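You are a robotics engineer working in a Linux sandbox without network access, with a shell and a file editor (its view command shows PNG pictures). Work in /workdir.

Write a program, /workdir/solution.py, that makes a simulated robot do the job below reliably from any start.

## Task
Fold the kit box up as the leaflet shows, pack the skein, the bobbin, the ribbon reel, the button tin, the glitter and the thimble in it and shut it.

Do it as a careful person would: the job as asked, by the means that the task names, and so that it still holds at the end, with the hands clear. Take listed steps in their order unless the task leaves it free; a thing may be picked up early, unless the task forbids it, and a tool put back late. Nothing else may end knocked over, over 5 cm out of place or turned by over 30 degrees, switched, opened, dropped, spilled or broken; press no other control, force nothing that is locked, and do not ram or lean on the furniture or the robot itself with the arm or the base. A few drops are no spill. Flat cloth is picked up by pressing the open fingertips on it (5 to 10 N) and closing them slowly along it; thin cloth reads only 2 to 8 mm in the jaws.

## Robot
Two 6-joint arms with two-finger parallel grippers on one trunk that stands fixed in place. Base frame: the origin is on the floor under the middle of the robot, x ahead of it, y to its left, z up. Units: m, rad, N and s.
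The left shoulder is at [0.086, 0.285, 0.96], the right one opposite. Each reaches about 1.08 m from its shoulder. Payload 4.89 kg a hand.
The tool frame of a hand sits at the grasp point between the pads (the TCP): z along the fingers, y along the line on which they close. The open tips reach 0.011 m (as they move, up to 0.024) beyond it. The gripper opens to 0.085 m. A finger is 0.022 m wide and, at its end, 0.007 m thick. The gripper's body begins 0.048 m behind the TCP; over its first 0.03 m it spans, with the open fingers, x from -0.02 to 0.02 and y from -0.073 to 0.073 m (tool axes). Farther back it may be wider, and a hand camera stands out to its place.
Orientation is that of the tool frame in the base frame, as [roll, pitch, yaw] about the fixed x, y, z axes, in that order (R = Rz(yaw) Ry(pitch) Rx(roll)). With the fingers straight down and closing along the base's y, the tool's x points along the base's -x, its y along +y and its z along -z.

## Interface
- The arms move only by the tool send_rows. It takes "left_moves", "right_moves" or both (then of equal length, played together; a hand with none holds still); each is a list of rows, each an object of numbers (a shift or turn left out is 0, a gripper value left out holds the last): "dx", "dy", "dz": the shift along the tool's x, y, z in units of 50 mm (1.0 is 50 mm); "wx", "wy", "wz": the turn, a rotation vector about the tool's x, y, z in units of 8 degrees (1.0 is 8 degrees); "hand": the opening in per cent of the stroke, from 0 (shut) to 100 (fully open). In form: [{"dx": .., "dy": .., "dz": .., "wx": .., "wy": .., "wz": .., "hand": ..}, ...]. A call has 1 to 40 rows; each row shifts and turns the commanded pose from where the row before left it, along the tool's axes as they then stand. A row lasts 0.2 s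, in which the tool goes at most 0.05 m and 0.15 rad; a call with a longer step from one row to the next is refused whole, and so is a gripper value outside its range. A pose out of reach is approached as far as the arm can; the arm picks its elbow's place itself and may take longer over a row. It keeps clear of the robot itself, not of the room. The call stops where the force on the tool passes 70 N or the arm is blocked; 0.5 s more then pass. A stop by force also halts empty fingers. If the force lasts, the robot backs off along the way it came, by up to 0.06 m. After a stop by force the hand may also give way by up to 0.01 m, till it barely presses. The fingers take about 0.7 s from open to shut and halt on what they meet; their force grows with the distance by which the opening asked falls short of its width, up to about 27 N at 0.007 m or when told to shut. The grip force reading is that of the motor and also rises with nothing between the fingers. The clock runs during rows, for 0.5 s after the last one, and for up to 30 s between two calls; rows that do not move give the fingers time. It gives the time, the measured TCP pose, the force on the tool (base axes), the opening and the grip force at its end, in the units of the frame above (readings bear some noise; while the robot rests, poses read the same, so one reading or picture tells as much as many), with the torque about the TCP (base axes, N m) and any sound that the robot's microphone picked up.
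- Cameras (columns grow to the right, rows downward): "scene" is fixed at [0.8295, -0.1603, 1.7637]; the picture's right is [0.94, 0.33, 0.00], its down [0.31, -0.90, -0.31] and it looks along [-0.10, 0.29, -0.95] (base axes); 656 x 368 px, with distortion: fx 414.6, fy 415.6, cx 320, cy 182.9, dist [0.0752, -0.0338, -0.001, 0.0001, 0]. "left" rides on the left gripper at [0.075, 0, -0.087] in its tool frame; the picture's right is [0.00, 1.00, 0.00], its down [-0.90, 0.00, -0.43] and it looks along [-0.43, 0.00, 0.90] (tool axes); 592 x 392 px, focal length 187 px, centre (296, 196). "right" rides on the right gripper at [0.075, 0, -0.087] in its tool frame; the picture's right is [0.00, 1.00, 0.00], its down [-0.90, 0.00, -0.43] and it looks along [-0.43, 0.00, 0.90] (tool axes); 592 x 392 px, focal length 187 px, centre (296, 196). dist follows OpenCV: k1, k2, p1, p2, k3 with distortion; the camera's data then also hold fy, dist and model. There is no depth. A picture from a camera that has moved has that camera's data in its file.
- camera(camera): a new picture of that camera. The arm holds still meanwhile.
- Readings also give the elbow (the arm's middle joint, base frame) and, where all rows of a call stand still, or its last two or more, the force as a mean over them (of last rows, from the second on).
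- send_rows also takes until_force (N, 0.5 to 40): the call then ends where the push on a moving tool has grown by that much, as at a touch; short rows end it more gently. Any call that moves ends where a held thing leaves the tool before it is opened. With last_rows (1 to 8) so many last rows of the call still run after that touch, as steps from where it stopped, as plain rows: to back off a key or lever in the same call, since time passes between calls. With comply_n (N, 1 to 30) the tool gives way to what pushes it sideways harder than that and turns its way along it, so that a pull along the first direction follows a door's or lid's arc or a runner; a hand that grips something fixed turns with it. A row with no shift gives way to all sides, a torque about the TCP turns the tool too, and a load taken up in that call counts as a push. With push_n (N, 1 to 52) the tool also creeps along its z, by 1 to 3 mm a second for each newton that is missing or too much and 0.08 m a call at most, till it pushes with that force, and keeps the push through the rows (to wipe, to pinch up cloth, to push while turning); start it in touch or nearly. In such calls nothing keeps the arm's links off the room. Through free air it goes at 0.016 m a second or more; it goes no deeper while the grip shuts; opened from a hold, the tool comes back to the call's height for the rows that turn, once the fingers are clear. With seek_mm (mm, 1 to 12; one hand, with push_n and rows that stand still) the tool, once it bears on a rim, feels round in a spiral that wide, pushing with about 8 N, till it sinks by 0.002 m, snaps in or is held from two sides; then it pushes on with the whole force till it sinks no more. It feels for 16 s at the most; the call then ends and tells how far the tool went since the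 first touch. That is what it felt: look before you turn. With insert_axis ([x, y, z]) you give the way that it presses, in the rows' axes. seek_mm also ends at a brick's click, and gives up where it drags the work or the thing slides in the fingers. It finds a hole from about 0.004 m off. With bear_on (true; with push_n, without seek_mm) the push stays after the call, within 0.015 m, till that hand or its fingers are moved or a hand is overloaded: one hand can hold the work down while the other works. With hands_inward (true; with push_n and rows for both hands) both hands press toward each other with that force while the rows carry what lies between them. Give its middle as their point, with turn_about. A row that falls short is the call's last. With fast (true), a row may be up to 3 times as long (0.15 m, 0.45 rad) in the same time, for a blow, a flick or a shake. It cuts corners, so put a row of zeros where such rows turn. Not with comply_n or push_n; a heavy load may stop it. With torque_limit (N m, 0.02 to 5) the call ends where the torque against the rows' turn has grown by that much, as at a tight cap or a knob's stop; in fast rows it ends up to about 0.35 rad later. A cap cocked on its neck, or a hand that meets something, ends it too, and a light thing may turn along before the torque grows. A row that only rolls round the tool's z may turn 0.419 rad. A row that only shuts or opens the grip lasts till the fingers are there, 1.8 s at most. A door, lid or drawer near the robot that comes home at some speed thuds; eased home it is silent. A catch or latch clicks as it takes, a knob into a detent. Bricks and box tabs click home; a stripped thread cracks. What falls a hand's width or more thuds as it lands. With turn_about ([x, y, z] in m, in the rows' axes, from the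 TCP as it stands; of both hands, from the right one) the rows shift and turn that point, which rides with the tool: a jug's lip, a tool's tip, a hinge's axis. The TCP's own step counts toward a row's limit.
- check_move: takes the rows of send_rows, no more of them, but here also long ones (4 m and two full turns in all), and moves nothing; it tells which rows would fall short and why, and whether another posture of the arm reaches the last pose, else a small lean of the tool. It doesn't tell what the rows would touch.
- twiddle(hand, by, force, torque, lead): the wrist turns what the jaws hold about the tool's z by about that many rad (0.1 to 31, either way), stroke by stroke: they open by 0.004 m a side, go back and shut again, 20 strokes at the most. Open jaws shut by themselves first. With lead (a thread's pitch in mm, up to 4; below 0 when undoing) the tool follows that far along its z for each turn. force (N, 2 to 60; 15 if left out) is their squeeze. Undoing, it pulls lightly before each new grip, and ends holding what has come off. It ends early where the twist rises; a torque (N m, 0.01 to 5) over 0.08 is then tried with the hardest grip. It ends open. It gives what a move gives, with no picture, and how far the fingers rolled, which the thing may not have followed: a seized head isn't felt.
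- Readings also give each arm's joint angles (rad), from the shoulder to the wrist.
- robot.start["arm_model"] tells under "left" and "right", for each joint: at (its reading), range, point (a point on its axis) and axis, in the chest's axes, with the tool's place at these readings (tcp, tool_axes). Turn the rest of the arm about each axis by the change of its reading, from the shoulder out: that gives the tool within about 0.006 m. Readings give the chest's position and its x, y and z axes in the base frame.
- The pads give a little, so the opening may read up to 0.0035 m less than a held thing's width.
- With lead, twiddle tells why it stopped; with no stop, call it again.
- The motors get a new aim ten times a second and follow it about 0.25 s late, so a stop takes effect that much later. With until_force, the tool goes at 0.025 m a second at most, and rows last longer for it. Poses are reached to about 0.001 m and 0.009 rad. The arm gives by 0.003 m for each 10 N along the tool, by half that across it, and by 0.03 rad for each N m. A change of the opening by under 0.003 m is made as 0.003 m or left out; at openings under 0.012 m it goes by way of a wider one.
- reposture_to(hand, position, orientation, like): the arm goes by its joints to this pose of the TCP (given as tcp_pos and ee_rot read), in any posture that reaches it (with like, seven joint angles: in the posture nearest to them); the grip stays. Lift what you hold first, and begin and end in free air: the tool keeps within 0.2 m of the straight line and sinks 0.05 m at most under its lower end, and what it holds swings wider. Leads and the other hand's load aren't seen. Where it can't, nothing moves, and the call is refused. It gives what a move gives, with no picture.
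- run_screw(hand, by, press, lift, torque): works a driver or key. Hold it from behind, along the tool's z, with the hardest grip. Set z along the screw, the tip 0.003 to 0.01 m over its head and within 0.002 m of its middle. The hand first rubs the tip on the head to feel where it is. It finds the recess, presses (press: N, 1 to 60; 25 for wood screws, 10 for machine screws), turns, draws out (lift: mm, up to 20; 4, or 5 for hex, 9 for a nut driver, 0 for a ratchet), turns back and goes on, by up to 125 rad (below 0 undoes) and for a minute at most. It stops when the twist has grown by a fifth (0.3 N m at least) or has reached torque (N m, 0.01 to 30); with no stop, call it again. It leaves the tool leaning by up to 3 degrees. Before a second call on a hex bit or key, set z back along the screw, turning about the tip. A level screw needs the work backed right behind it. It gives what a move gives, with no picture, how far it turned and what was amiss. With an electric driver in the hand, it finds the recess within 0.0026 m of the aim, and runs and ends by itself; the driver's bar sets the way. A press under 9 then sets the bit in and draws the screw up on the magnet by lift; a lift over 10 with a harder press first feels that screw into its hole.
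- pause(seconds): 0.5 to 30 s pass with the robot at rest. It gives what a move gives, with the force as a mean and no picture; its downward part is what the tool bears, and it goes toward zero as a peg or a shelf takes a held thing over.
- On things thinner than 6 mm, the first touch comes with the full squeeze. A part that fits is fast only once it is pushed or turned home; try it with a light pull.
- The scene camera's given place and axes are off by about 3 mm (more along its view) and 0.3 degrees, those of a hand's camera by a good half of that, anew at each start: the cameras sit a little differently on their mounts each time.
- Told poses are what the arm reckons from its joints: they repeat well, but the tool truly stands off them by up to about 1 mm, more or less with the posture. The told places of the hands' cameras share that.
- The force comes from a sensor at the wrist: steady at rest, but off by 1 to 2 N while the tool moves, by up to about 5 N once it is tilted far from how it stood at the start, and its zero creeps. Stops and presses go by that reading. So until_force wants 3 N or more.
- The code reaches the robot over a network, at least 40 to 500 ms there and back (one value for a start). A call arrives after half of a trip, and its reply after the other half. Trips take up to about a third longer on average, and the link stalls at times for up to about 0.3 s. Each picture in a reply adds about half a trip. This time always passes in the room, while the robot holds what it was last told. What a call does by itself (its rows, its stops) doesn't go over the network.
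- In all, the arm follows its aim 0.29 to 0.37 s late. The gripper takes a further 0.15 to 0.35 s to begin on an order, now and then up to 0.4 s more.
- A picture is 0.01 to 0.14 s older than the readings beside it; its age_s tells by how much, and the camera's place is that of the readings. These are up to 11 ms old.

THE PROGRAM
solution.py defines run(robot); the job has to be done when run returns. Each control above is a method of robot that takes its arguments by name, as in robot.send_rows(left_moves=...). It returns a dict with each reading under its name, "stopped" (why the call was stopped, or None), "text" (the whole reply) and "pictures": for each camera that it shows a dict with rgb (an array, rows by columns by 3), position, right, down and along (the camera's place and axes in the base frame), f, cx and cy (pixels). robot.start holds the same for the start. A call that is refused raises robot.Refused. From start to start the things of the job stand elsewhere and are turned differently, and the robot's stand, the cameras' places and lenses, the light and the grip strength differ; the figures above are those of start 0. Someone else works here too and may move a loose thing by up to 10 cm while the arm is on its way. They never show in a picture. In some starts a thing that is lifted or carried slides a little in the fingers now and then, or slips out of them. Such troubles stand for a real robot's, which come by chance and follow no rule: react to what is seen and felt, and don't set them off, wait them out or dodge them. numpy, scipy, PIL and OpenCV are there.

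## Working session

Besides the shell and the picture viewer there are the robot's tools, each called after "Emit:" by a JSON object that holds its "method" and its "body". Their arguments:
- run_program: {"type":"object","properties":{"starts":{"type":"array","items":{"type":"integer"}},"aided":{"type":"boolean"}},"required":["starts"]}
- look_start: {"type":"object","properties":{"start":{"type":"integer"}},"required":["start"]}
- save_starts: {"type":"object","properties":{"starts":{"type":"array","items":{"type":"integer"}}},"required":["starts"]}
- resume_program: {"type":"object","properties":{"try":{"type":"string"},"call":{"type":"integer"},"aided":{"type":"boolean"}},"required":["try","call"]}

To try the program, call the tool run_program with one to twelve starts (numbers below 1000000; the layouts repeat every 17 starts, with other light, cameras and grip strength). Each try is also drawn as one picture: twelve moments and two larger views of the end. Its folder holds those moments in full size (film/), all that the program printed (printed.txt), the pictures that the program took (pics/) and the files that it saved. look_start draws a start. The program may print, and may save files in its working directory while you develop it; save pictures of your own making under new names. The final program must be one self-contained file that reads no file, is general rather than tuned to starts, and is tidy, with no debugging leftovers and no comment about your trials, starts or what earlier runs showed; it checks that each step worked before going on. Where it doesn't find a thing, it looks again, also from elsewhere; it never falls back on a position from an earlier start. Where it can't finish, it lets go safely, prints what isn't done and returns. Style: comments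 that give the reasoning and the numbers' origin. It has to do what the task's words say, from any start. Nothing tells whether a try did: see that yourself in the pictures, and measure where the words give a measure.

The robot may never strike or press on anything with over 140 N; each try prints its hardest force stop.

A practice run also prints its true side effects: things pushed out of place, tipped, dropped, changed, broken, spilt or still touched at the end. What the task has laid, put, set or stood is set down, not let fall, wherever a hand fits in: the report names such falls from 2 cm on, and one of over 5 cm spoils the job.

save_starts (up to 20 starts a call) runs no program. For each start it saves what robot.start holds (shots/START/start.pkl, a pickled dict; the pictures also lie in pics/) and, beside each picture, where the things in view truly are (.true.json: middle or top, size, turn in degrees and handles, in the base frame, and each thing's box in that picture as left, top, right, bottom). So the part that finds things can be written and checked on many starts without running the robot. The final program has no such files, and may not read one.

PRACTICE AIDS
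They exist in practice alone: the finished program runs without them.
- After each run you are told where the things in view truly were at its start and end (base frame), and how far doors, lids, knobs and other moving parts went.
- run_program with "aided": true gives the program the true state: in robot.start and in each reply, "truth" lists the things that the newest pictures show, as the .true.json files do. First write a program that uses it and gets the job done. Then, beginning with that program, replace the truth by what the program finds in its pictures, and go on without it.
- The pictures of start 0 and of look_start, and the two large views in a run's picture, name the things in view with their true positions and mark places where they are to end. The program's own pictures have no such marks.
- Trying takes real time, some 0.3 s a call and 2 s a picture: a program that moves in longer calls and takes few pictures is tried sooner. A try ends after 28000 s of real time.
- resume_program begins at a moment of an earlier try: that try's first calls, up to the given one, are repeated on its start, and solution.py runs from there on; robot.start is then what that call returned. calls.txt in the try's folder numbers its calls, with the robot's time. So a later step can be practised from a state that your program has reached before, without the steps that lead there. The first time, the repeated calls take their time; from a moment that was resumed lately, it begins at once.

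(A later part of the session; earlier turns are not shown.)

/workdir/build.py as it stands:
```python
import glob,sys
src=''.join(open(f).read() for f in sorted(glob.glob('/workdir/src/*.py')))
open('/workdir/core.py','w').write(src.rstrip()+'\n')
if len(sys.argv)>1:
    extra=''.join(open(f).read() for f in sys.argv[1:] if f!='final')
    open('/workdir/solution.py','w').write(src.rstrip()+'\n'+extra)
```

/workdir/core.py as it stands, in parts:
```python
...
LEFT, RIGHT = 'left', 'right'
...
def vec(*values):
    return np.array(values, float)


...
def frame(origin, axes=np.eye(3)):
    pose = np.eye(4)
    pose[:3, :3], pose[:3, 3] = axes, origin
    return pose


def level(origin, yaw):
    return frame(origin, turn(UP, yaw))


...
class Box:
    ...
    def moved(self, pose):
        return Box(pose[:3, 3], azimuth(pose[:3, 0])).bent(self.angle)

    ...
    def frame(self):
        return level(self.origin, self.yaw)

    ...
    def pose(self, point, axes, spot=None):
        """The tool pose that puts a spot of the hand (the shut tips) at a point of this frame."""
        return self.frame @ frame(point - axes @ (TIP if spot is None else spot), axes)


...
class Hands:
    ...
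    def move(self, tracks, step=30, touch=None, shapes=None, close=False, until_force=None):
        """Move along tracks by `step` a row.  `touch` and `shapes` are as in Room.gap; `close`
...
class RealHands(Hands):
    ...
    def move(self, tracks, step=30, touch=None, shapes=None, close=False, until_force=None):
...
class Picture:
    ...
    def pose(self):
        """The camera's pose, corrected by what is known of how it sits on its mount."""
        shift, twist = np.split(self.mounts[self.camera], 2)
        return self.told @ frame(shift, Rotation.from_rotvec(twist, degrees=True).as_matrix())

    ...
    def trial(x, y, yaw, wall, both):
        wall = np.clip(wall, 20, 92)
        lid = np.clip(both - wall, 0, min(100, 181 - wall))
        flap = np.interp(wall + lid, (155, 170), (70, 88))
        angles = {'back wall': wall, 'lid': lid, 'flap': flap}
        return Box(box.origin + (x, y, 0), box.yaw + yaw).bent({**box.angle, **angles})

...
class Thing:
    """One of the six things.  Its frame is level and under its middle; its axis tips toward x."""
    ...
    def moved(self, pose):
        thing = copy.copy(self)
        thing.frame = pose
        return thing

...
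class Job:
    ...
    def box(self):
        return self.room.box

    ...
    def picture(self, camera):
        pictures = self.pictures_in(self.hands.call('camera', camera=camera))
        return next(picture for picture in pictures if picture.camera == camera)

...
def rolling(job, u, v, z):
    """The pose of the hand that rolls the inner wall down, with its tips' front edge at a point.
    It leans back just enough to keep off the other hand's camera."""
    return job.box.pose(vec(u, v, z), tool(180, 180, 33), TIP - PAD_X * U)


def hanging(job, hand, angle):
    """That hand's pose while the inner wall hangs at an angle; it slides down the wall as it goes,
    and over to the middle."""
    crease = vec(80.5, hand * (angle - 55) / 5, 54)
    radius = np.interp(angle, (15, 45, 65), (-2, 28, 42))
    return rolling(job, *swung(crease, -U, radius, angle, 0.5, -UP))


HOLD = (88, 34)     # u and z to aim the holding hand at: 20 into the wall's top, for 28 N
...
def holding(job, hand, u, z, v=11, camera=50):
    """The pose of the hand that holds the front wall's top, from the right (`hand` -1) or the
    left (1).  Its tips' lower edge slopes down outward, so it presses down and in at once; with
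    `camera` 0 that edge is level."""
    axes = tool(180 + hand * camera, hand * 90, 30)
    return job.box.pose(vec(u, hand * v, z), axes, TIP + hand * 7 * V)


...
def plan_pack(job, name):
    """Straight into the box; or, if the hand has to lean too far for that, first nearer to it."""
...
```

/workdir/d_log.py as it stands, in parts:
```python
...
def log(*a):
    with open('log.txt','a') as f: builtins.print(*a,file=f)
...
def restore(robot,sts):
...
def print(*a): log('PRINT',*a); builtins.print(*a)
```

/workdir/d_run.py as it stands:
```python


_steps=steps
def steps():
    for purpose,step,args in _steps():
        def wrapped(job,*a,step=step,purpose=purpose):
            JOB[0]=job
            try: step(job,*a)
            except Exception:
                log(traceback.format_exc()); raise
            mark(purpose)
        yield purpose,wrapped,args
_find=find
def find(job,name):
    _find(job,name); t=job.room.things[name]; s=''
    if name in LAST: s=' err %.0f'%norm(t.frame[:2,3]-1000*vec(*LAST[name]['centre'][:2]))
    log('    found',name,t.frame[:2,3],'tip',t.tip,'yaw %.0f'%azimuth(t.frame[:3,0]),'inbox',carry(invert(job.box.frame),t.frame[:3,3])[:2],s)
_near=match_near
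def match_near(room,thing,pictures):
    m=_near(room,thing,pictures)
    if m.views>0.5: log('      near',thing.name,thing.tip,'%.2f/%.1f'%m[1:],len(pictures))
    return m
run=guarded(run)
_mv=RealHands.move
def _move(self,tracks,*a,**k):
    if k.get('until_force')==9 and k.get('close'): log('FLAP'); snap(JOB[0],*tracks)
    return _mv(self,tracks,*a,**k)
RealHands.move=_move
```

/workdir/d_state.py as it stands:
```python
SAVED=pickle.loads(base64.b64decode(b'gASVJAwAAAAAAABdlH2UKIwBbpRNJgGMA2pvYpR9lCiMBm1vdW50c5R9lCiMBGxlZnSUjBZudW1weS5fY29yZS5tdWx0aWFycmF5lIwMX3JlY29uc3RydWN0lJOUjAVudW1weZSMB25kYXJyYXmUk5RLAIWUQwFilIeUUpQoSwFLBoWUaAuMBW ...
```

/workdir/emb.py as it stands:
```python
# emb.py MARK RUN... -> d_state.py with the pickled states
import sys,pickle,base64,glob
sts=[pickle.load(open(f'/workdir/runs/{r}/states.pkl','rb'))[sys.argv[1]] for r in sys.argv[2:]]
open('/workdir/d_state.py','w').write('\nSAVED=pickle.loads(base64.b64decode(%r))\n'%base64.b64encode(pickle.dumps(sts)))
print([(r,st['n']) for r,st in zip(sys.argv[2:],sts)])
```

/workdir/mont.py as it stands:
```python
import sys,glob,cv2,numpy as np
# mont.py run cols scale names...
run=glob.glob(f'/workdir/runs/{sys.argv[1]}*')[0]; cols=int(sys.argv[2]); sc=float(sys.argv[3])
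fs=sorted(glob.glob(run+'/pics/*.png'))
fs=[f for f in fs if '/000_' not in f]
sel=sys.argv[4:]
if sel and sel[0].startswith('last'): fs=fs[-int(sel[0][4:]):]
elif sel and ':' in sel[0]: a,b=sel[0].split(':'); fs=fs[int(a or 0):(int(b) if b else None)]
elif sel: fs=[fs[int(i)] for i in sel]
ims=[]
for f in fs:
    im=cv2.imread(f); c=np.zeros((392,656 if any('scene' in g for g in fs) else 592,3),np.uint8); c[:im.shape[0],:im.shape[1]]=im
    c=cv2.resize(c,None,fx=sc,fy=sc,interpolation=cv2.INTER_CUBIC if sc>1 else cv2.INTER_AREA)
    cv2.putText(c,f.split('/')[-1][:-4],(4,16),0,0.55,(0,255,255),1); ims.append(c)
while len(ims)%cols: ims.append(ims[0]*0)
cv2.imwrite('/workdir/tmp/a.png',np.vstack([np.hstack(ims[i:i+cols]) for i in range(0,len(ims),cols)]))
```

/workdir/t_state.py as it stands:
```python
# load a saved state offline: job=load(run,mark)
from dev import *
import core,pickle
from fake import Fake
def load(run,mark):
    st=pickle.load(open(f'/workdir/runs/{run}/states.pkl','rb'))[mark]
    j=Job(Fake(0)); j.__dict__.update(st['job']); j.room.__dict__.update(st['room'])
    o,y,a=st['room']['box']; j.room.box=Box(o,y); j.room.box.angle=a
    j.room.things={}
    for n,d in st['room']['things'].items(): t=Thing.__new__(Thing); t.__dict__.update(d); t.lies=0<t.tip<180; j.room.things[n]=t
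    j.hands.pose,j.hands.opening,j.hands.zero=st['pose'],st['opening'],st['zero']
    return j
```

```bash
cd /workdir; export OMP_NUM_THREADS=1 OPENBLAS_NUM_THREADS=1; python build.py; cat > t_reach7.py <<'E'
from t_state import *
import time,sys
j=load('093_start97','pack the bobbin'); j.hands.live=False
j.room.box=j.box.moved(level(vec(617,150,740),-1)); j.room.leaflet=level(vec(712,443,740),-4)
P={'ribbon reel':(964,362),'button tin':(842,73),'glitter':(968,151),'thimble':(864,171)}
for others in (P,{k:v for k,v in P.items() if k!='glitter'},{}):
  for x in (1113,1116,1119,1122,1125):
    j.room.things={n:Thing(n,level(vec(*p,740),0),0) for n,p in others.items()}; name='bobbin'; j.room.things[name]=Thing(name,level(vec(x,175,740.2),0),0); t=time.time()
    try:
        w=plan_pack(j,name); g=w.arguments[2]; z=g[:3,2] if w.script is slide else (j.room.things[name].frame@g)[:3,2]
        print(len(others),x,w.script.__name__,'cost %.1f'%w.cost,'lean %.0f'%np.degrees(np.arccos(-z[2])),'gap %.0f spare %.2f'%(w.trial.least,w.trial.spare),g[:3,3].round(),g[2,:2].round(2),'%.1fs'%(time.time()-t))
    except NoWay as e: print(len(others),x,e,'%.1fs'%(time.time()-t))
E
python t_reach7.py; ls runs/098_start108/pics/*.png | tail -42 | sed 's/.*\///' | tr '\n' ' '; python mont.py 098_start108 4 0.6 -34:-18
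```

```text
4 1113 fetch cost 14.9 lean 52 gap 14 spare 1.11 [-14.   6.  31.] [ 0.77 -0.17] 3.2s
4 1116 slide cost 5.0 lean 58 gap 29 spare 1.98 [1096.  180.  783.] [0.   0.85] 0.9s
4 1119 slide cost 6.4 lean 58 gap 28 spare 2.10 [1095.  181.  783.] [0.   0.85] 1.0s
4 1122 slide cost 6.8 lean 58 gap 24 spare 1.81 [1098.  181.  783.] [0.   0.85] 0.8s
4 1125 slide cost 13.0 lean 58 gap 7 spare 1.36 [1102.  183.  783.] [0.   0.85] 0.7s
3 1113 fetch cost 14.9 lean 52 gap 14 spare 1.11 [-14.   6.  31.] [ 0.77 -0.17] 3.1s
3 1116 slide cost 5.0 lean 58 gap 29 spare 1.98 [1096.  180.  783.] [0.   0.85] 0.9s
3 1119 slide cost 6.4 lean 58 gap 28 spare 2.10 [1095.  181.  783.] [0.   0.85] 1.0s
3 1122 slide cost 6.8 lean 58 gap 24 spare 1.81 [1098.  181.  783.] [0.   0.85] 0.8s
3 1125 slide cost 13.0 lean 58 gap 7 spare 1.36 [1102.  183.  783.] [0.   0.85] 0.7s
0 1113 fetch cost 14.3 lean 52 gap 15 spare 1.11 [-14.   6.  31.] [ 0.77 -0.17] 2.9s
0 1116 slide cost 5.0 lean 58 gap 29 spare 1.98 [1096.  180.  783.] [0.   0.85] 0.9s
0 1119 slide cost 6.4 lean 58 gap 28 spare 2.10 [1095.  181.  783.] [0.   0.85] 1.0s
0 1122 slide cost 6.8 lean 58 gap 24 spare 1.81 [1098.  181.  783.] [0.   0.85] 0.8s
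0 1125 slide cost 13.0 lean 58 gap 7 spare 1.36 [1102.  183.  783.] [0.   0.85] 0.7s
157_left.png 158_right.png 168_left.png 169_right.png 172_left.png 173_right.png 206_left.png 207_right.png 210_left.png 211_right.png 230_left.png 231_right.png 234_left.png 235_right.png 252_left.png 253_right.png 257_left.png 258_right.png 276_left.png 277_right.png 280_left.png 281_right.png 297_left.png 298_right.png 300_left.png 307_left.png 308_right.png 310_left.png 316_left.png 322_left.png 336_left.png 339_left.png 341_left.png 343_left.png 345_left.png 346_left.png 347_left.png 348_left.png 349_left.png 350_left.png 351_left.png 352_left.png 
```

View /workdir/tmp/a.png

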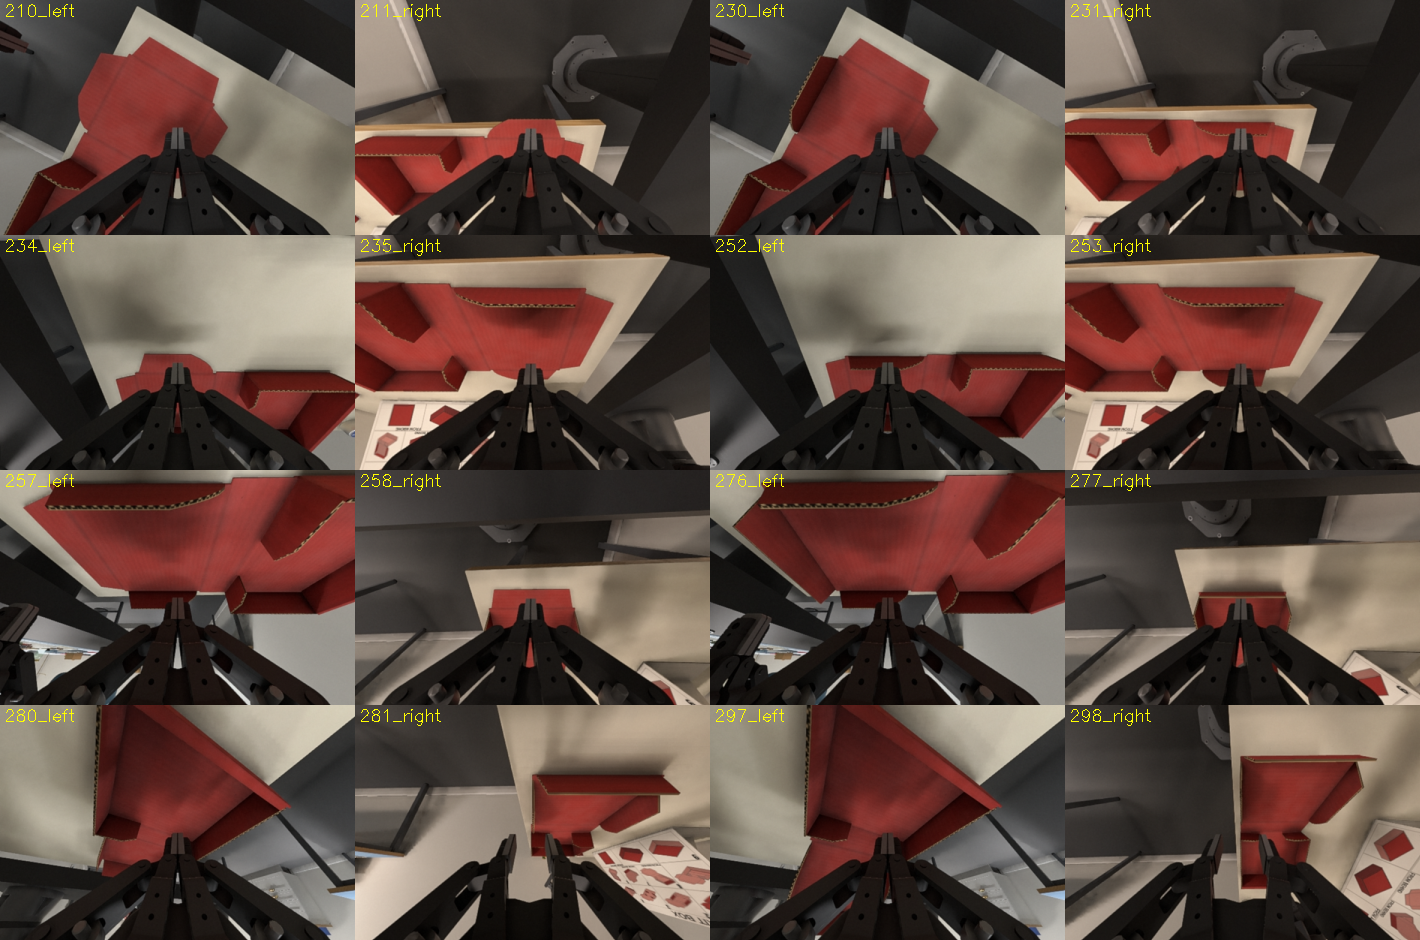

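```bash
cd /workdir; python mont.py 098_start108 4 0.6 -15:-3; cp tmp/a.png tmp/b.png; awk '/===== fold the left back ear/{s=1} s{print} /PRINT The front wall gave/{exit}' runs/074_start51/log.txt | sed "s/'head pan[^']*'//" | cut -c1-160 | tail -6; cat > d_x.py <<'E'

@guarded
def run(robot):
    job=restore(robot,SAVED); h=job.hands
    job.room.box=job.box.moved(level(vec(554.2,370.1,739.4),10.5)); hand=-1; side,other=LEFT,RIGHT
    h.pose[side]=hanging(job,hand,65); h.pose[other]=holding(job,hand,*HOLD); h.opening={LEFT:0,RIGHT:0}
    hold=functools.partial(holding,job,hand)
    ways=((70, 15, 86), (75, 17, 84), (79, 19, 83), (83, 21, 82), (86, 22, 81))
    st=h.steps({side:[rolling(job,u,hand*4,z) for u,z,_ in ways],other:[hold(u,HOLD[1]) for _,_,u in ways]},3)
    for i in range(1,len(st[side][0])):
        h.move({s:[st[s][0][i]] for s in st},step=4,close=True)
        log('      torque',h.reply['left_ft_torque'],h.reply['right_ft_torque'])
        if i>3:
            job.picture(RIGHT); job.picture(LEFT)
        if i in (6,8): job.picture('scene')
E
python emb.py "fold the left back ear" 093_start96; python build.py d_log.py d_run.py d_state.py d_x.py
```

```text
    off r [ 0.   0.7 -1.1] [ 0.2 -0.2 -0.1]
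164 t320 R[100.4  -6.6  71.1] F[-0. -0.  0.] w0.0  
165 t323 R[97.5 -6.7 51. ] F[ 4. -1. 30.] w0.0  
166 t324 L[53.  -2.4 11.2] F[-4.  1.  3.] w0.0 r[97.1 -6.7 51. ] F[ 2. -1. 30.] w0.0  
167 t326 L[60.9 -4.  12.1] F[-3. -1.  1.] w0.0 R[98.5 -8.4 52.8] F[ 1. -1.  2.] w0.0 STOP stopped in row 8 (right hand): the force on the tool passed its limit 
PRINT The front wall gave trouble: stopped in row 8 (right hand): the force on the tool passed its limit at 70 N (the readings are from after the stop)
[('093_start96', 134)]
```

Emit:
{"method": "resume_program", "body": {"try": "093_start96", "call": 162, "aided": true}}

```text
start 96: the program ran to its end; ended at 351 s after 29 calls; force stops 0; side effects: kit box front is still touched; kit box roll is still touched; kit box inner is still touched; picture: runs/099_start96/film.png
truly, at the start (base frame, m): kit box middle [0.549, 0.365, 0.741], turned 101.0 degrees; skein middle [0.895, 0.345, 0.756], turned 115.0 degrees; kit box inside top [0.548, 0.364, 0.743], turned 101.0 degrees; bobbin middle [0.79, 0.295, 0.753], turned -52.0 degrees; ribbon reel middle [0.892, 0.237, 0.749], turned -12.0 degrees; button tin middle [0.799, 0.21, 0.75], turned -106.0 degrees; glitter middle [0.895, 0.527, 0.752], turned 159.0 degrees; thimble middle [0.915, 0.421, 0.751], turned -44.0 degrees; kit box right back ear middle [0.417, 0.457, 0.741], turned to 0.0 degrees (shut 90.0, open 0.0); kit box right side middle [0.526, 0.48, 0.741], turned to 0.0 degrees (shut 90.0, open 0.0); kit box right lid wing middle [0.31, 0.426, 0.741], turned to 0.0 degrees (shut 90.0, open 0.0); kit box back wall middle [0.439, 0.343, 0.741], turned to -0.0 degrees (shut 90.0, open 0.0); leaflet middle [0.618, 0.68, 0.873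], turned 0.0 degrees; kit box left back ear middle [0.463, 0.228, 0.741], turned to 0.0 degrees (shut 90.0, open 0.0); kit box left side middle [0.572, 0.25, 0.741], turned to 0.0 degrees (shut 90.0, open 0.0); kit box lid middle [0.334, 0.322, 0.741], turned to 0.0 degrees (shut 90.0, open 0.0)
truly, at the end (base frame, m): kit box middle [0.557, 0.37, 0.741], turned 100.0 degrees; skein middle [0.895, 0.345, 0.756], turned 115.0 degrees; kit box inside top [0.555, 0.37, 0.743], turned 100.0 degrees; button tin middle [0.799, 0.21, 0.75], turned -106.0 degrees; glitter middle [0.895, 0.527, 0.752], turned 159.0 degrees; kit box inner wall middle [0.635, 0.383, 0.77], turned to 109.4 degrees (shut 90.0, open 0.0); kit box wall top middle [0.638, 0.384, 0.794], turned to 68.7 degrees (shut 90.0, open 0.0); kit box front wall middle [0.642, 0.385, 0.767], turned to 90.5 degrees (shut 90.0, open 0.0); kit box left front ear middle [0.649, 0.323, 0.767], turned to 90.8 degrees (shut 90.0, open 0.0); kit box left side middle [0.572, 0.28, 0.767], turned to 89.9 degrees (shut 90.0, open 0.0); kit box right side middle [0.541, 0.46, 0.767], turned to 90.0 degrees (shut 90.0, open 0.0); kit box left back ear middle [0.486, 0.294, 0.767], turned to 91.0 degrees (shut 90.0, open 0.0); kit box right back ear middle [0.465, 0.418, 0.767], turned to 91.3 degrees (shut 90.0, open 0.0); kit box back wall middle [0.446, 0.351, 0.741], turned to 0.0 degrees (shut 90.0, open 0.0); kit box lid middle [0.341, 0.333, 0.742], turned to -0.0 degrees (shut 90.0, open 0.0); kit box left lid wing middle [0.355, 0.227, 0.742], turned to 0.1 degrees (shut 90.0, open 0.0)
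truly, parts that move: kit box right back ear turns from 90 (shut) to 0 (open) degrees: 0 at the start, -75.6 to 159.7 on the way, 91.3 at the end; kit box right side turns from 90 (shut) to 0 (open) degrees: 0 at the start, 0 to 160.1 on the way, 90 at the end; kit box right lid wing turns from 90 (shut) to 0 (open) degrees: 0 at the start, 0 to 0 on the way, 0 at the end; kit box back wall turns from 90 (shut) to 0 (open) degrees: -0 at the start, -0.1 to 0.2 on the way, 0 at the end; kit box left back ear turns from 90 (shut) to 0 (open) degrees: 0 at the start, -72.5 to 159.2 on the way, 91 at the end; kit box left side turns from 90 (shut) to 0 (open) degrees: 0 at the start, 0 to 159.1 on the way, 89.9 at the end; kit box lid turns from 90 (shut) to 0 (open) degrees: 0 at the start, -0.1 to 0.5 on the way, -0 at the end; kit box right front ear turns from 90 (shut) to 0 (open) degrees: -0 at the start, -75.6 to 160.3 on the way, 90.3 at the end
```

```bash
cd /workdir; grep -v "near\|off l\|look_from\|TRUE\|pic left" runs/099_start96/log.txt | sed "s/'head pan[^']*'//" | cut -c1-170 | head -60
```

```text
135 t338 L[55.2 -1.6 10.1] F[-6.  3.  2.] w0.0 R[96.4 -6.9 51.8] F[ 6.  2. 22.] w0.0  
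      torque [-0.03, -0.09, 0.03] [0.05, 0.08, 0.0]
136 t339 L[56.5 -2.2 10.3] F[-9.  4.  2.] w0.0 R[96.4 -6.9 51.8] F[ 6.  2. 21.] w0.0  
      torque [-0.02, -0.1, 0.04] [0.08, 0.12, 0.03]
137 t340 L[56.7 -2.2 10.1] F[-16.   6.   5.] w0.0 R[96.3 -6.9 51.8] F[10.  5. 21.] w0.0  
      torque [0.0, -0.05, 0.1] [0.14, -0.02, -0.07]
138 t341 L[57.2 -2.5 10. ] F[-20.   5.   3.] w0.0 R[96.9 -7.4 51.8] F[13.  3. 21.] w0.0  
      torque [0.0, 0.0, 0.05] [-0.01, 0.02, -0.02]
139   pic right true@[ 0.8 -0.2] 0.5 tilt0 rs=90 rfe=90 rbe=91 ls=90 lfe=90 fw=89 wt=96 iw=64
141 t342 L[59.1 -3.2 10.3] F[-21.   3.   1.] w0.0 R[97.  -8.5 51.9] F[16.  2. 21.] w0.0  
      torque [-0.02, 0.08, 0.02] [0.1, -0.07, -0.09]
142   pic right true@[ 2.7 -0.6] -0.5 tilt0 rs=90 rfe=90 rbe=91 ls=90 lfe=90 fw=90 wt=88 iw=73
144 t344 L[61.2 -3.4 11. ] F[-20.   1.   0.] w0.0 R[97.2 -8.7 52. ] F[16.  2. 21.] w0.0  
      torque [0.02, 0.09, 0.04] [0.11, -0.03, -0.07]
145   pic right true@[ 2.7 -0.6] -0.5 tilt0 rs=90 rfe=90 rbe=91 ls=90 lfe=90 fw=90 wt=82 iw=82
147   pic scene true@[ 2.7 -0.6] -0.5 tilt0 rs=90 rbe=91 ls=90 lbe=91 fw=90 wt=81 iw=83
148 t345 L[62.6 -3.3 10.9] F[-21.   3.  -1.] w0.0 R[97.2 -8.7 52. ] F[19.  4. 21.] w0.0  
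      torque [-0.02, 0.11, 0.09] [0.15, -0.04, -0.13]
149   pic right true@[ 2.7 -0.6] -0.5 tilt0 rs=90 rbe=91 ls=90 lbe=91 fw=90 wt=79 iw=87
151 t346 L[66.  -4.  12.4] F[-18.   1.   0.] w0.0 R[97.2 -9.1 52.3] F[19.  3. 22.] w0.0  
      torque [-0.06, 0.1, 0.01] [0.07, -0.06, -0.1]
152   pic right true@[ 2.7 -0.6] -0.5 tilt0 rs=90 rbe=91 ls=90 lbe=91 fw=91 wt=73 iw=96
154   pic scene true@[ 2.7 -0.6] -0.5 tilt0 rs=90 rbe=91 ls=90 lbe=91 fw=91 wt=73 iw=97
155 t348 L[68.9 -4.2 14.5] F[-19.  -0.   1.] w0.0 R[97.  -9.2 52.3] F[18.  2. 22.] w0.0  
      torque [0.0, -0.03, 0.05] [0.14, -0.15, -0.15]
156   pic right true@[ 2.7 -0.6] -0.5 tilt0 rs=90 rbe=91 ls=90 lbe=91 fw=90 wt=70 iw=104
158 t349 L[68.9 -4.2 14.5] F[-19.   0.   1.] w0.0 R[96.9 -9.3 52.4] F[23.  3. 22.] w0.0  
      torque [0.0, -0.01, 0.02] [0.24, -0.24, -0.14]
159   pic right true@[ 2.7 -0.6] -0.5 tilt0 rs=90 rbe=91 ls=90 lbe=91 fw=91 wt=69 iw=104
161 t350 L[70.6 -4.2 14.5] F[-19.  -1.  -1.] w0.0 R[96.8 -9.3 52.4] F[22.  3. 22.] w0.0  
      torque [-0.02, -0.05, 0.0] [0.2, -0.16, -0.13]
162   pic right true@[ 2.7 -0.6] -0.5 tilt0 rs=90 rbe=91 ls=90 lbe=91 fw=90 wt=69 iw=109
```

View /workdir/tmp/b.png

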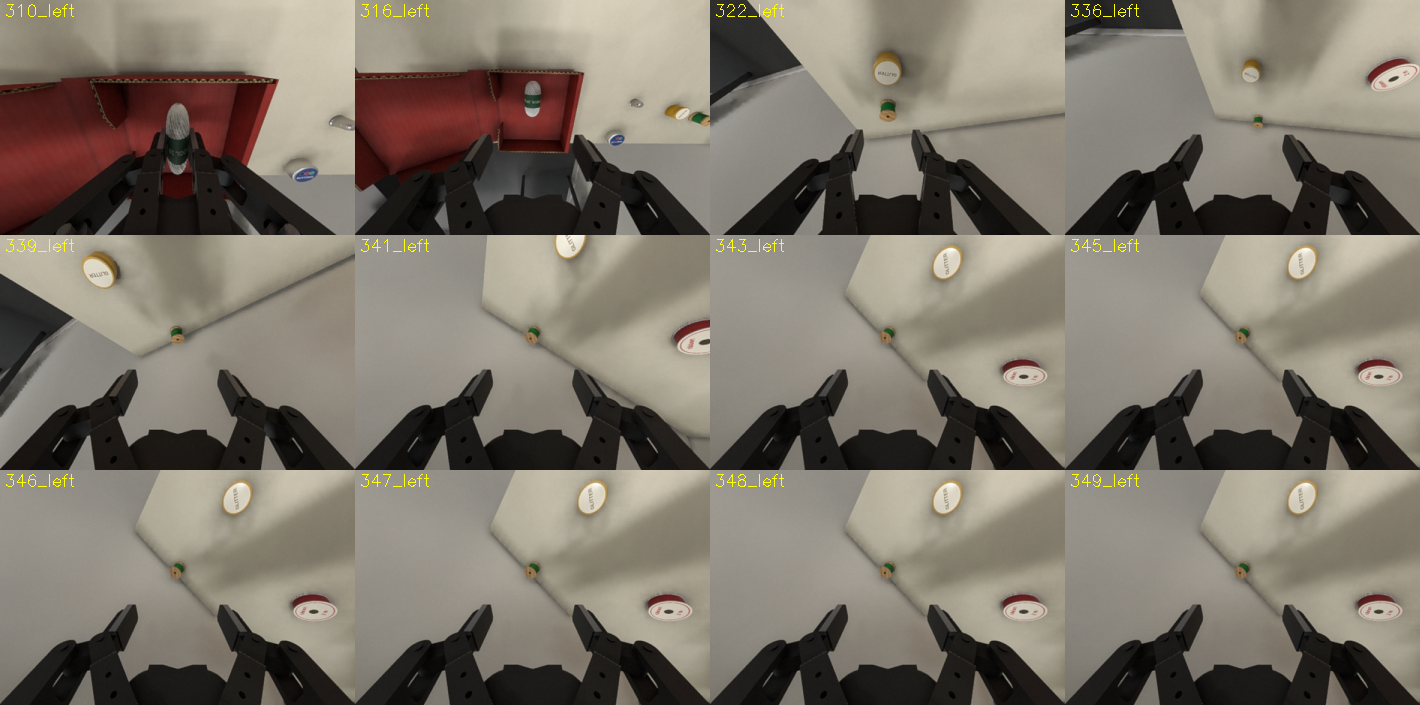

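```bash
cd /workdir; cat dev.py | head -50; cat recs.py; cat t_lid.py | head -40; ls runs/098_start117/pics/*.png | tail -52 | sed 's/.*\///' | tr '\n' ' '; cat runs/098_start117/pics/000_left.json | head -c 700; python mont.py 098_start117 4 0.75 last8
```

```text
from core import *
import core,json,pickle,glob,time,lay
np.set_printoptions(suppress=True,precision=2,linewidth=200)
def mounts0(): return {c:np.zeros(6) for c in (LEFT,RIGHT,'scene')}
def pose_of(d,h): return frame(np.array(d[h+'_tcp_pos'])*1000,Rotation.from_euler('xyz',d[h+'_ee_rot']).as_matrix())
def arms_of(d): return [Posture(h,pose_of(d,h)).spheres(min(85,d[h+'_width']*1000)) for h in (LEFT,RIGHT)]
def start_pics(i):
    d=pickle.load(open(f'/workdir/shots/{i}/start.pkl','rb')); m=mounts0()
    return [Picture(s,c,arms_of(d),m) for c,s in d['pictures'].items()]
def shot(prefix):
    c=json.load(open(prefix+'.json')); c['rgb']=cv2.imread(prefix+'.png')[:,:,::-1].copy(); return c
def draw(pic,box=None,k=2,mask=True):
    im=np.clip(pic.rgb,0,255).astype(np.uint8)[:,:,::-1].copy()
    if mask: im[pic.clear<0.5,0]=np.clip(im[pic.clear<0.5,0].astype(int)+70,0,255)
    im=cv2.resize(im,None,fx=k,fy=k,interpolation=cv2.INTER_CUBIC)
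    if box is not None:
        n,pl,px,nr,ln=visible_edges(box,pic,PANELS); m=edge_misses(pic,px,nr,ln,2)
        for p,mm in zip(px,m):
            cv2.circle(im,tuple(np.round(((p+0.5)*k-0.5)*8).astype(int).tolist()),8,(0,255,0) if abs(mm)<1 else (0,255,255) if abs(mm)<3 else (255,0,255),-1,cv2.LINE_AA,3)
    return im
def sheet(ims,cols,path='/workdir/tmp/a.png'):
    H=max(i.shape[0] for i in ims); W=max(i.shape[1] for i in ims); out=np.zeros((H*-(-len(ims)//cols),W*cols,3),np.uint8)
    for k,i in enumerate(ims): out[H*(k//cols):H*(k//cols)+i.shape[0],W*(k%cols):W*(k%cols)+i.shape[1]]=i
    cv2.imwrite(path,out)
from dev import *
import re
def load(run):
    """list of dicts with pic, box (belief), truth"""
    run=glob.glob(f'/workdir/runs/{run}*')[0]; rec=pickle.load(open(run+'/rec.pkl','rb'))
    files=sorted(f[:-4] for f in glob.glob(run+'/pics/*.png') if '/000_' not in f)
    js=[json.load(open(f+'.json')) if __import__('os').path.exists(f+'.json') else None for f in files]
    out=[]; k=0
    for r in rec:
        cam,s=list(r['pictures'].items())[0]
        while k<len(files) and not (files[k].endswith(cam) and (cam=='scene' or np.allclose(js[k]['position'],s['position'],atol=2e-4))): k+=1
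        if k>=len(files): break
        s=dict(s,rgb=cv2.imread(files[k]+'.png')[:,:,::-1].copy()); k+=1
        b=None
        if r['box']: b=Box(*r['box'][:2]); b.angle=dict(r['box'][2])
        tt=r.get('truth') or []; tt=tt.get('things',tt) if isinstance(tt,dict) else tt
        out.append(dict(n=r['n'],pic=Picture(s,cam,arms_of(r),copy.deepcopy(r['mounts'])),box=b,truth={t['name']:t for t in tt},file=files[k-1],r=r))
    return out
TNAME={'right side':'left side','left side':'right side','right front ear':'left front ear','left front ear':'right front ear','right back ear':'left back ear','left back ear':'right back ear','right wing':'left lid wing','left wing':'right lid wing','flap':'lid flap'}
def true_box(e):
    b=e['box'].bent({}); t=e['truth']['kit box']; b.origin[:2]=1000*vec(*t['centre'][:2]); b.yaw=t['yaw']-90
    for n in PANELS:
        t=e['truth'].get('kit box '+TNAME.get(n,n))
        if t and 'now' in t: b.angle[n]=t['now']
    return b
from recs import *
def cover(box,masks):
    total=0; corners=box.corners().values()
    for picture,red in masks.items():
        shape=np.zeros(red.shape,np.uint8)
        for c in corners:
            cv2.fillPoly(shape,[np.round(4*picture.project(c)-2).astype(np.int32)],1,shift=3)
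        total+=cv2.mean(red,shape)[0]*cv2.countNonZero(shape)
    return total
def swing_lid(box,pictures):
    masks={p:cv2.resize(p.clear*np.clip((p.redness-0.25)/0.1,-1,1),None,fx=.5,fy=.5,interpolation=cv2.INTER_AREA) for p in pictures}
    def trial(x,y,yaw,wall,both):
        wall=np.clip(wall,20,92); both=np.clip(both,wall,181)
        return Box(box.origin+(x,y,0),box.yaw+yaw).bent({**box.angle,'back wall':wall,'lid':both-wall,'flap':np.interp(both,(155,170),(70,88))})
    found=[]
    for start in ((88,180),(85,150),(50,98),(32,33)):
        best=vec(0,0,0,*start); score=cover(trial(*best),masks)
        for size in (8,4,2,1):
            while True:
                tries=[best+size*way for way in np.vstack([np.diag([2,2,.7,2,1]),-np.diag([2,2,.7,2,1])])]
                scores=[cover(trial(*t),masks) for t in tries]
                if max(scores)<=score: break
                best,score=tries[np.argmax(scores)],max(scores)
        found.append((score,trial(*best)))
    print('   ',[(round(s),round(b.angle['back wall']),round(b.angle['lid'])) for s,b in found])
    return max(found,key=lambda f:f[0])[1]
for run in ('044_start0','044_start9'):
    R=load(run); last=R[-5:]
    T={}
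    for e in last: T.update(e['truth'])
    print(run,[(k,T['kit box '+k]['now']) for k in('back wall','lid')])
    tb=T.get('kit box') or T['kit box inside top']; c=1000*vec(*tb['centre'])
    for sel in ([1,3],[2,4],[0,2,4],[1],[2],[0]):
      for off in (vec(0,0,0),vec(-15,15,0)):
        b=last[-1]['box'].bent({}); b.origin+=off
        t0=time.time(); P=[last[i]['pic'] for i in sel]; b=swing_lid(b,P); b2,sure=locate(b,P)
        print(sel,'err',(b.origin-c)[:2],'bw %.0f lid %.0f'%(b.angle['back wall'],b.angle['lid']),'| fit',(b2.origin-c)[:2],'bw %.0f lid %.0f'%(b2.angle['back wall'],b2.angle['lid']),sure,edge_tally(b2,P,PANELS),'%.1fs'%(time.time()-t0))
383_left.png 387_left.png 388_right.png 391_left.png 397_left.png 399_left.png 405_left.png 406_right.png 409_left.png 416_left.png 418_left.png 420_left.png 423_left.png 424_right.png 434_left.png 435_right.png 451_left.png 452_right.png 453_scene.png 455_right.png 459_right.png 461_right.png 464_left.png 465_right.png 476_left.png 477_right.png 492_left.png 493_right.png 494_scene.png 496_right.png 498_right.png 500_right.png 503_left.png 504_right.png 515_left.png 516_right.png 531_left.png 532_right.png 533_scene.png 535_right.png 537_right.png 539_right.png 542_left.png 543_right.png 553_left.png 554_right.png 570_left.png 571_right.png 572_scene.png 574_right.png 576_right.png 578_right.png {"position": [0.4392, 0.449, 1.1388], "right": [0.0002, 1.0, 0.0005], "down": [0.9029, -0.0004, 0.4297], "along": [0.4297, 0.0003, -0.9029], "f": 187.2, "cx": 296.0, "cy": 196.0, "age_s": 0.03}
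```

View /workdir/tmp/a.png

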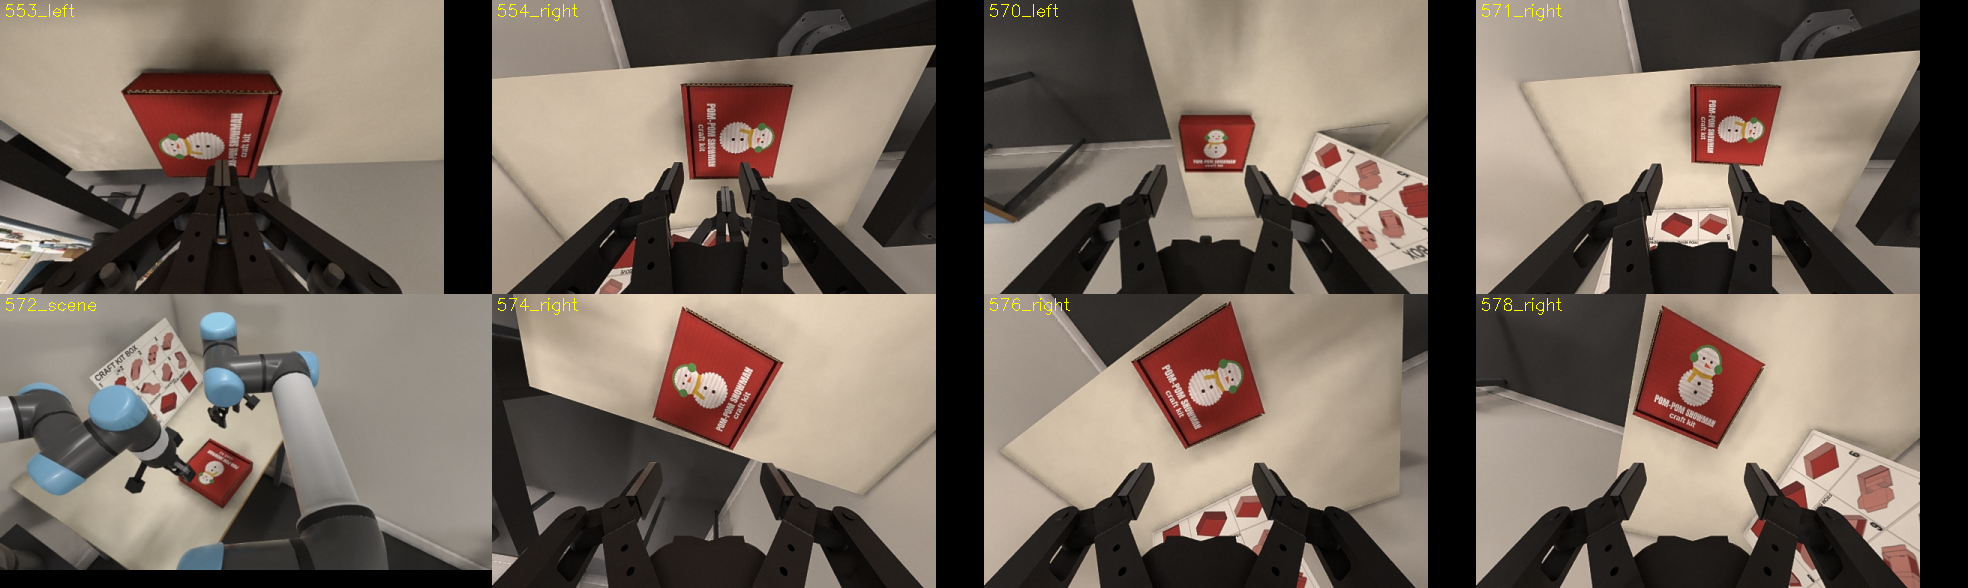

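```bash
cd /workdir && ls && wc -l src/*.py && diff -r src src_098 && echo same
```

```text
build.py
core.py
d_drop.py
d_full.py
d_log.py
d_run.py
d_state.py
d_survey.py
d_topple.py
d_x.py
d_y.py
dev.py
e.py
ed.py
emb.py
fake.py
kin.py
lay.py
lg.sh
lib0.py
mk.py
mont.py
p.sh
pics
recs.py
rooms.pkl
runs
seg.sh
shots
solution.py
solution_090.py
solution_098.py
src
src_074
src_078
src_084
src_086
src_089
src_093
src_098
start0
t_a.py
t_b.py
t_bench.py
t_c.py
t_d.py
t_data.py
t_dbg.py
t_e.py
t_ear.py
t_edge.py
t_f.py
t_find.py
t_front.py
t_g.py
t_gone.py
t_h.py
t_i.py
t_items0.py
t_j.py
t_k.py
t_l.py
t_land.py
t_lay.py
t_leaf.py
t_lid.py
t_m.py
t_m2.py
t_m3.py
t_m4.py
t_m5.py
t_m6.py
t_moves.py
t_n.py
t_o.py
t_p.py
t_pack.py
t_pack2.py
t_paint.py
t_place.py
t_plan.py
t_prof.py
t_pry.py
t_reach.py
t_reach2.py
t_reach3.py
t_reach4.py
t_reach5.py
t_reach6.py
t_reach7.py
t_reel.py
t_reloc.py
t_room.py
t_scan.py
t_share.py
t_sph.py
t_starts.py
t_state.py
t_table.py
t_th.py
t_tin.py
t_tin0.py
t_w.py
t_x.py
tl.sh
tmp
tools.py
   145 src/a_head.py
   105 src/b_box.py
   116 src/c_arm.py
   412 src/d_hands.py
   368 src/e_see.py
    79 src/f_room.py
   255 src/g_things.py
   189 src/h_plan.py
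   164 src/i_look.py
   292 src/j_fold.py
   181 src/k_steps.py
   273 src/l_pack.py
    85 src/l_shut.py
   221 src/m_job.py
  2885 total
same
```

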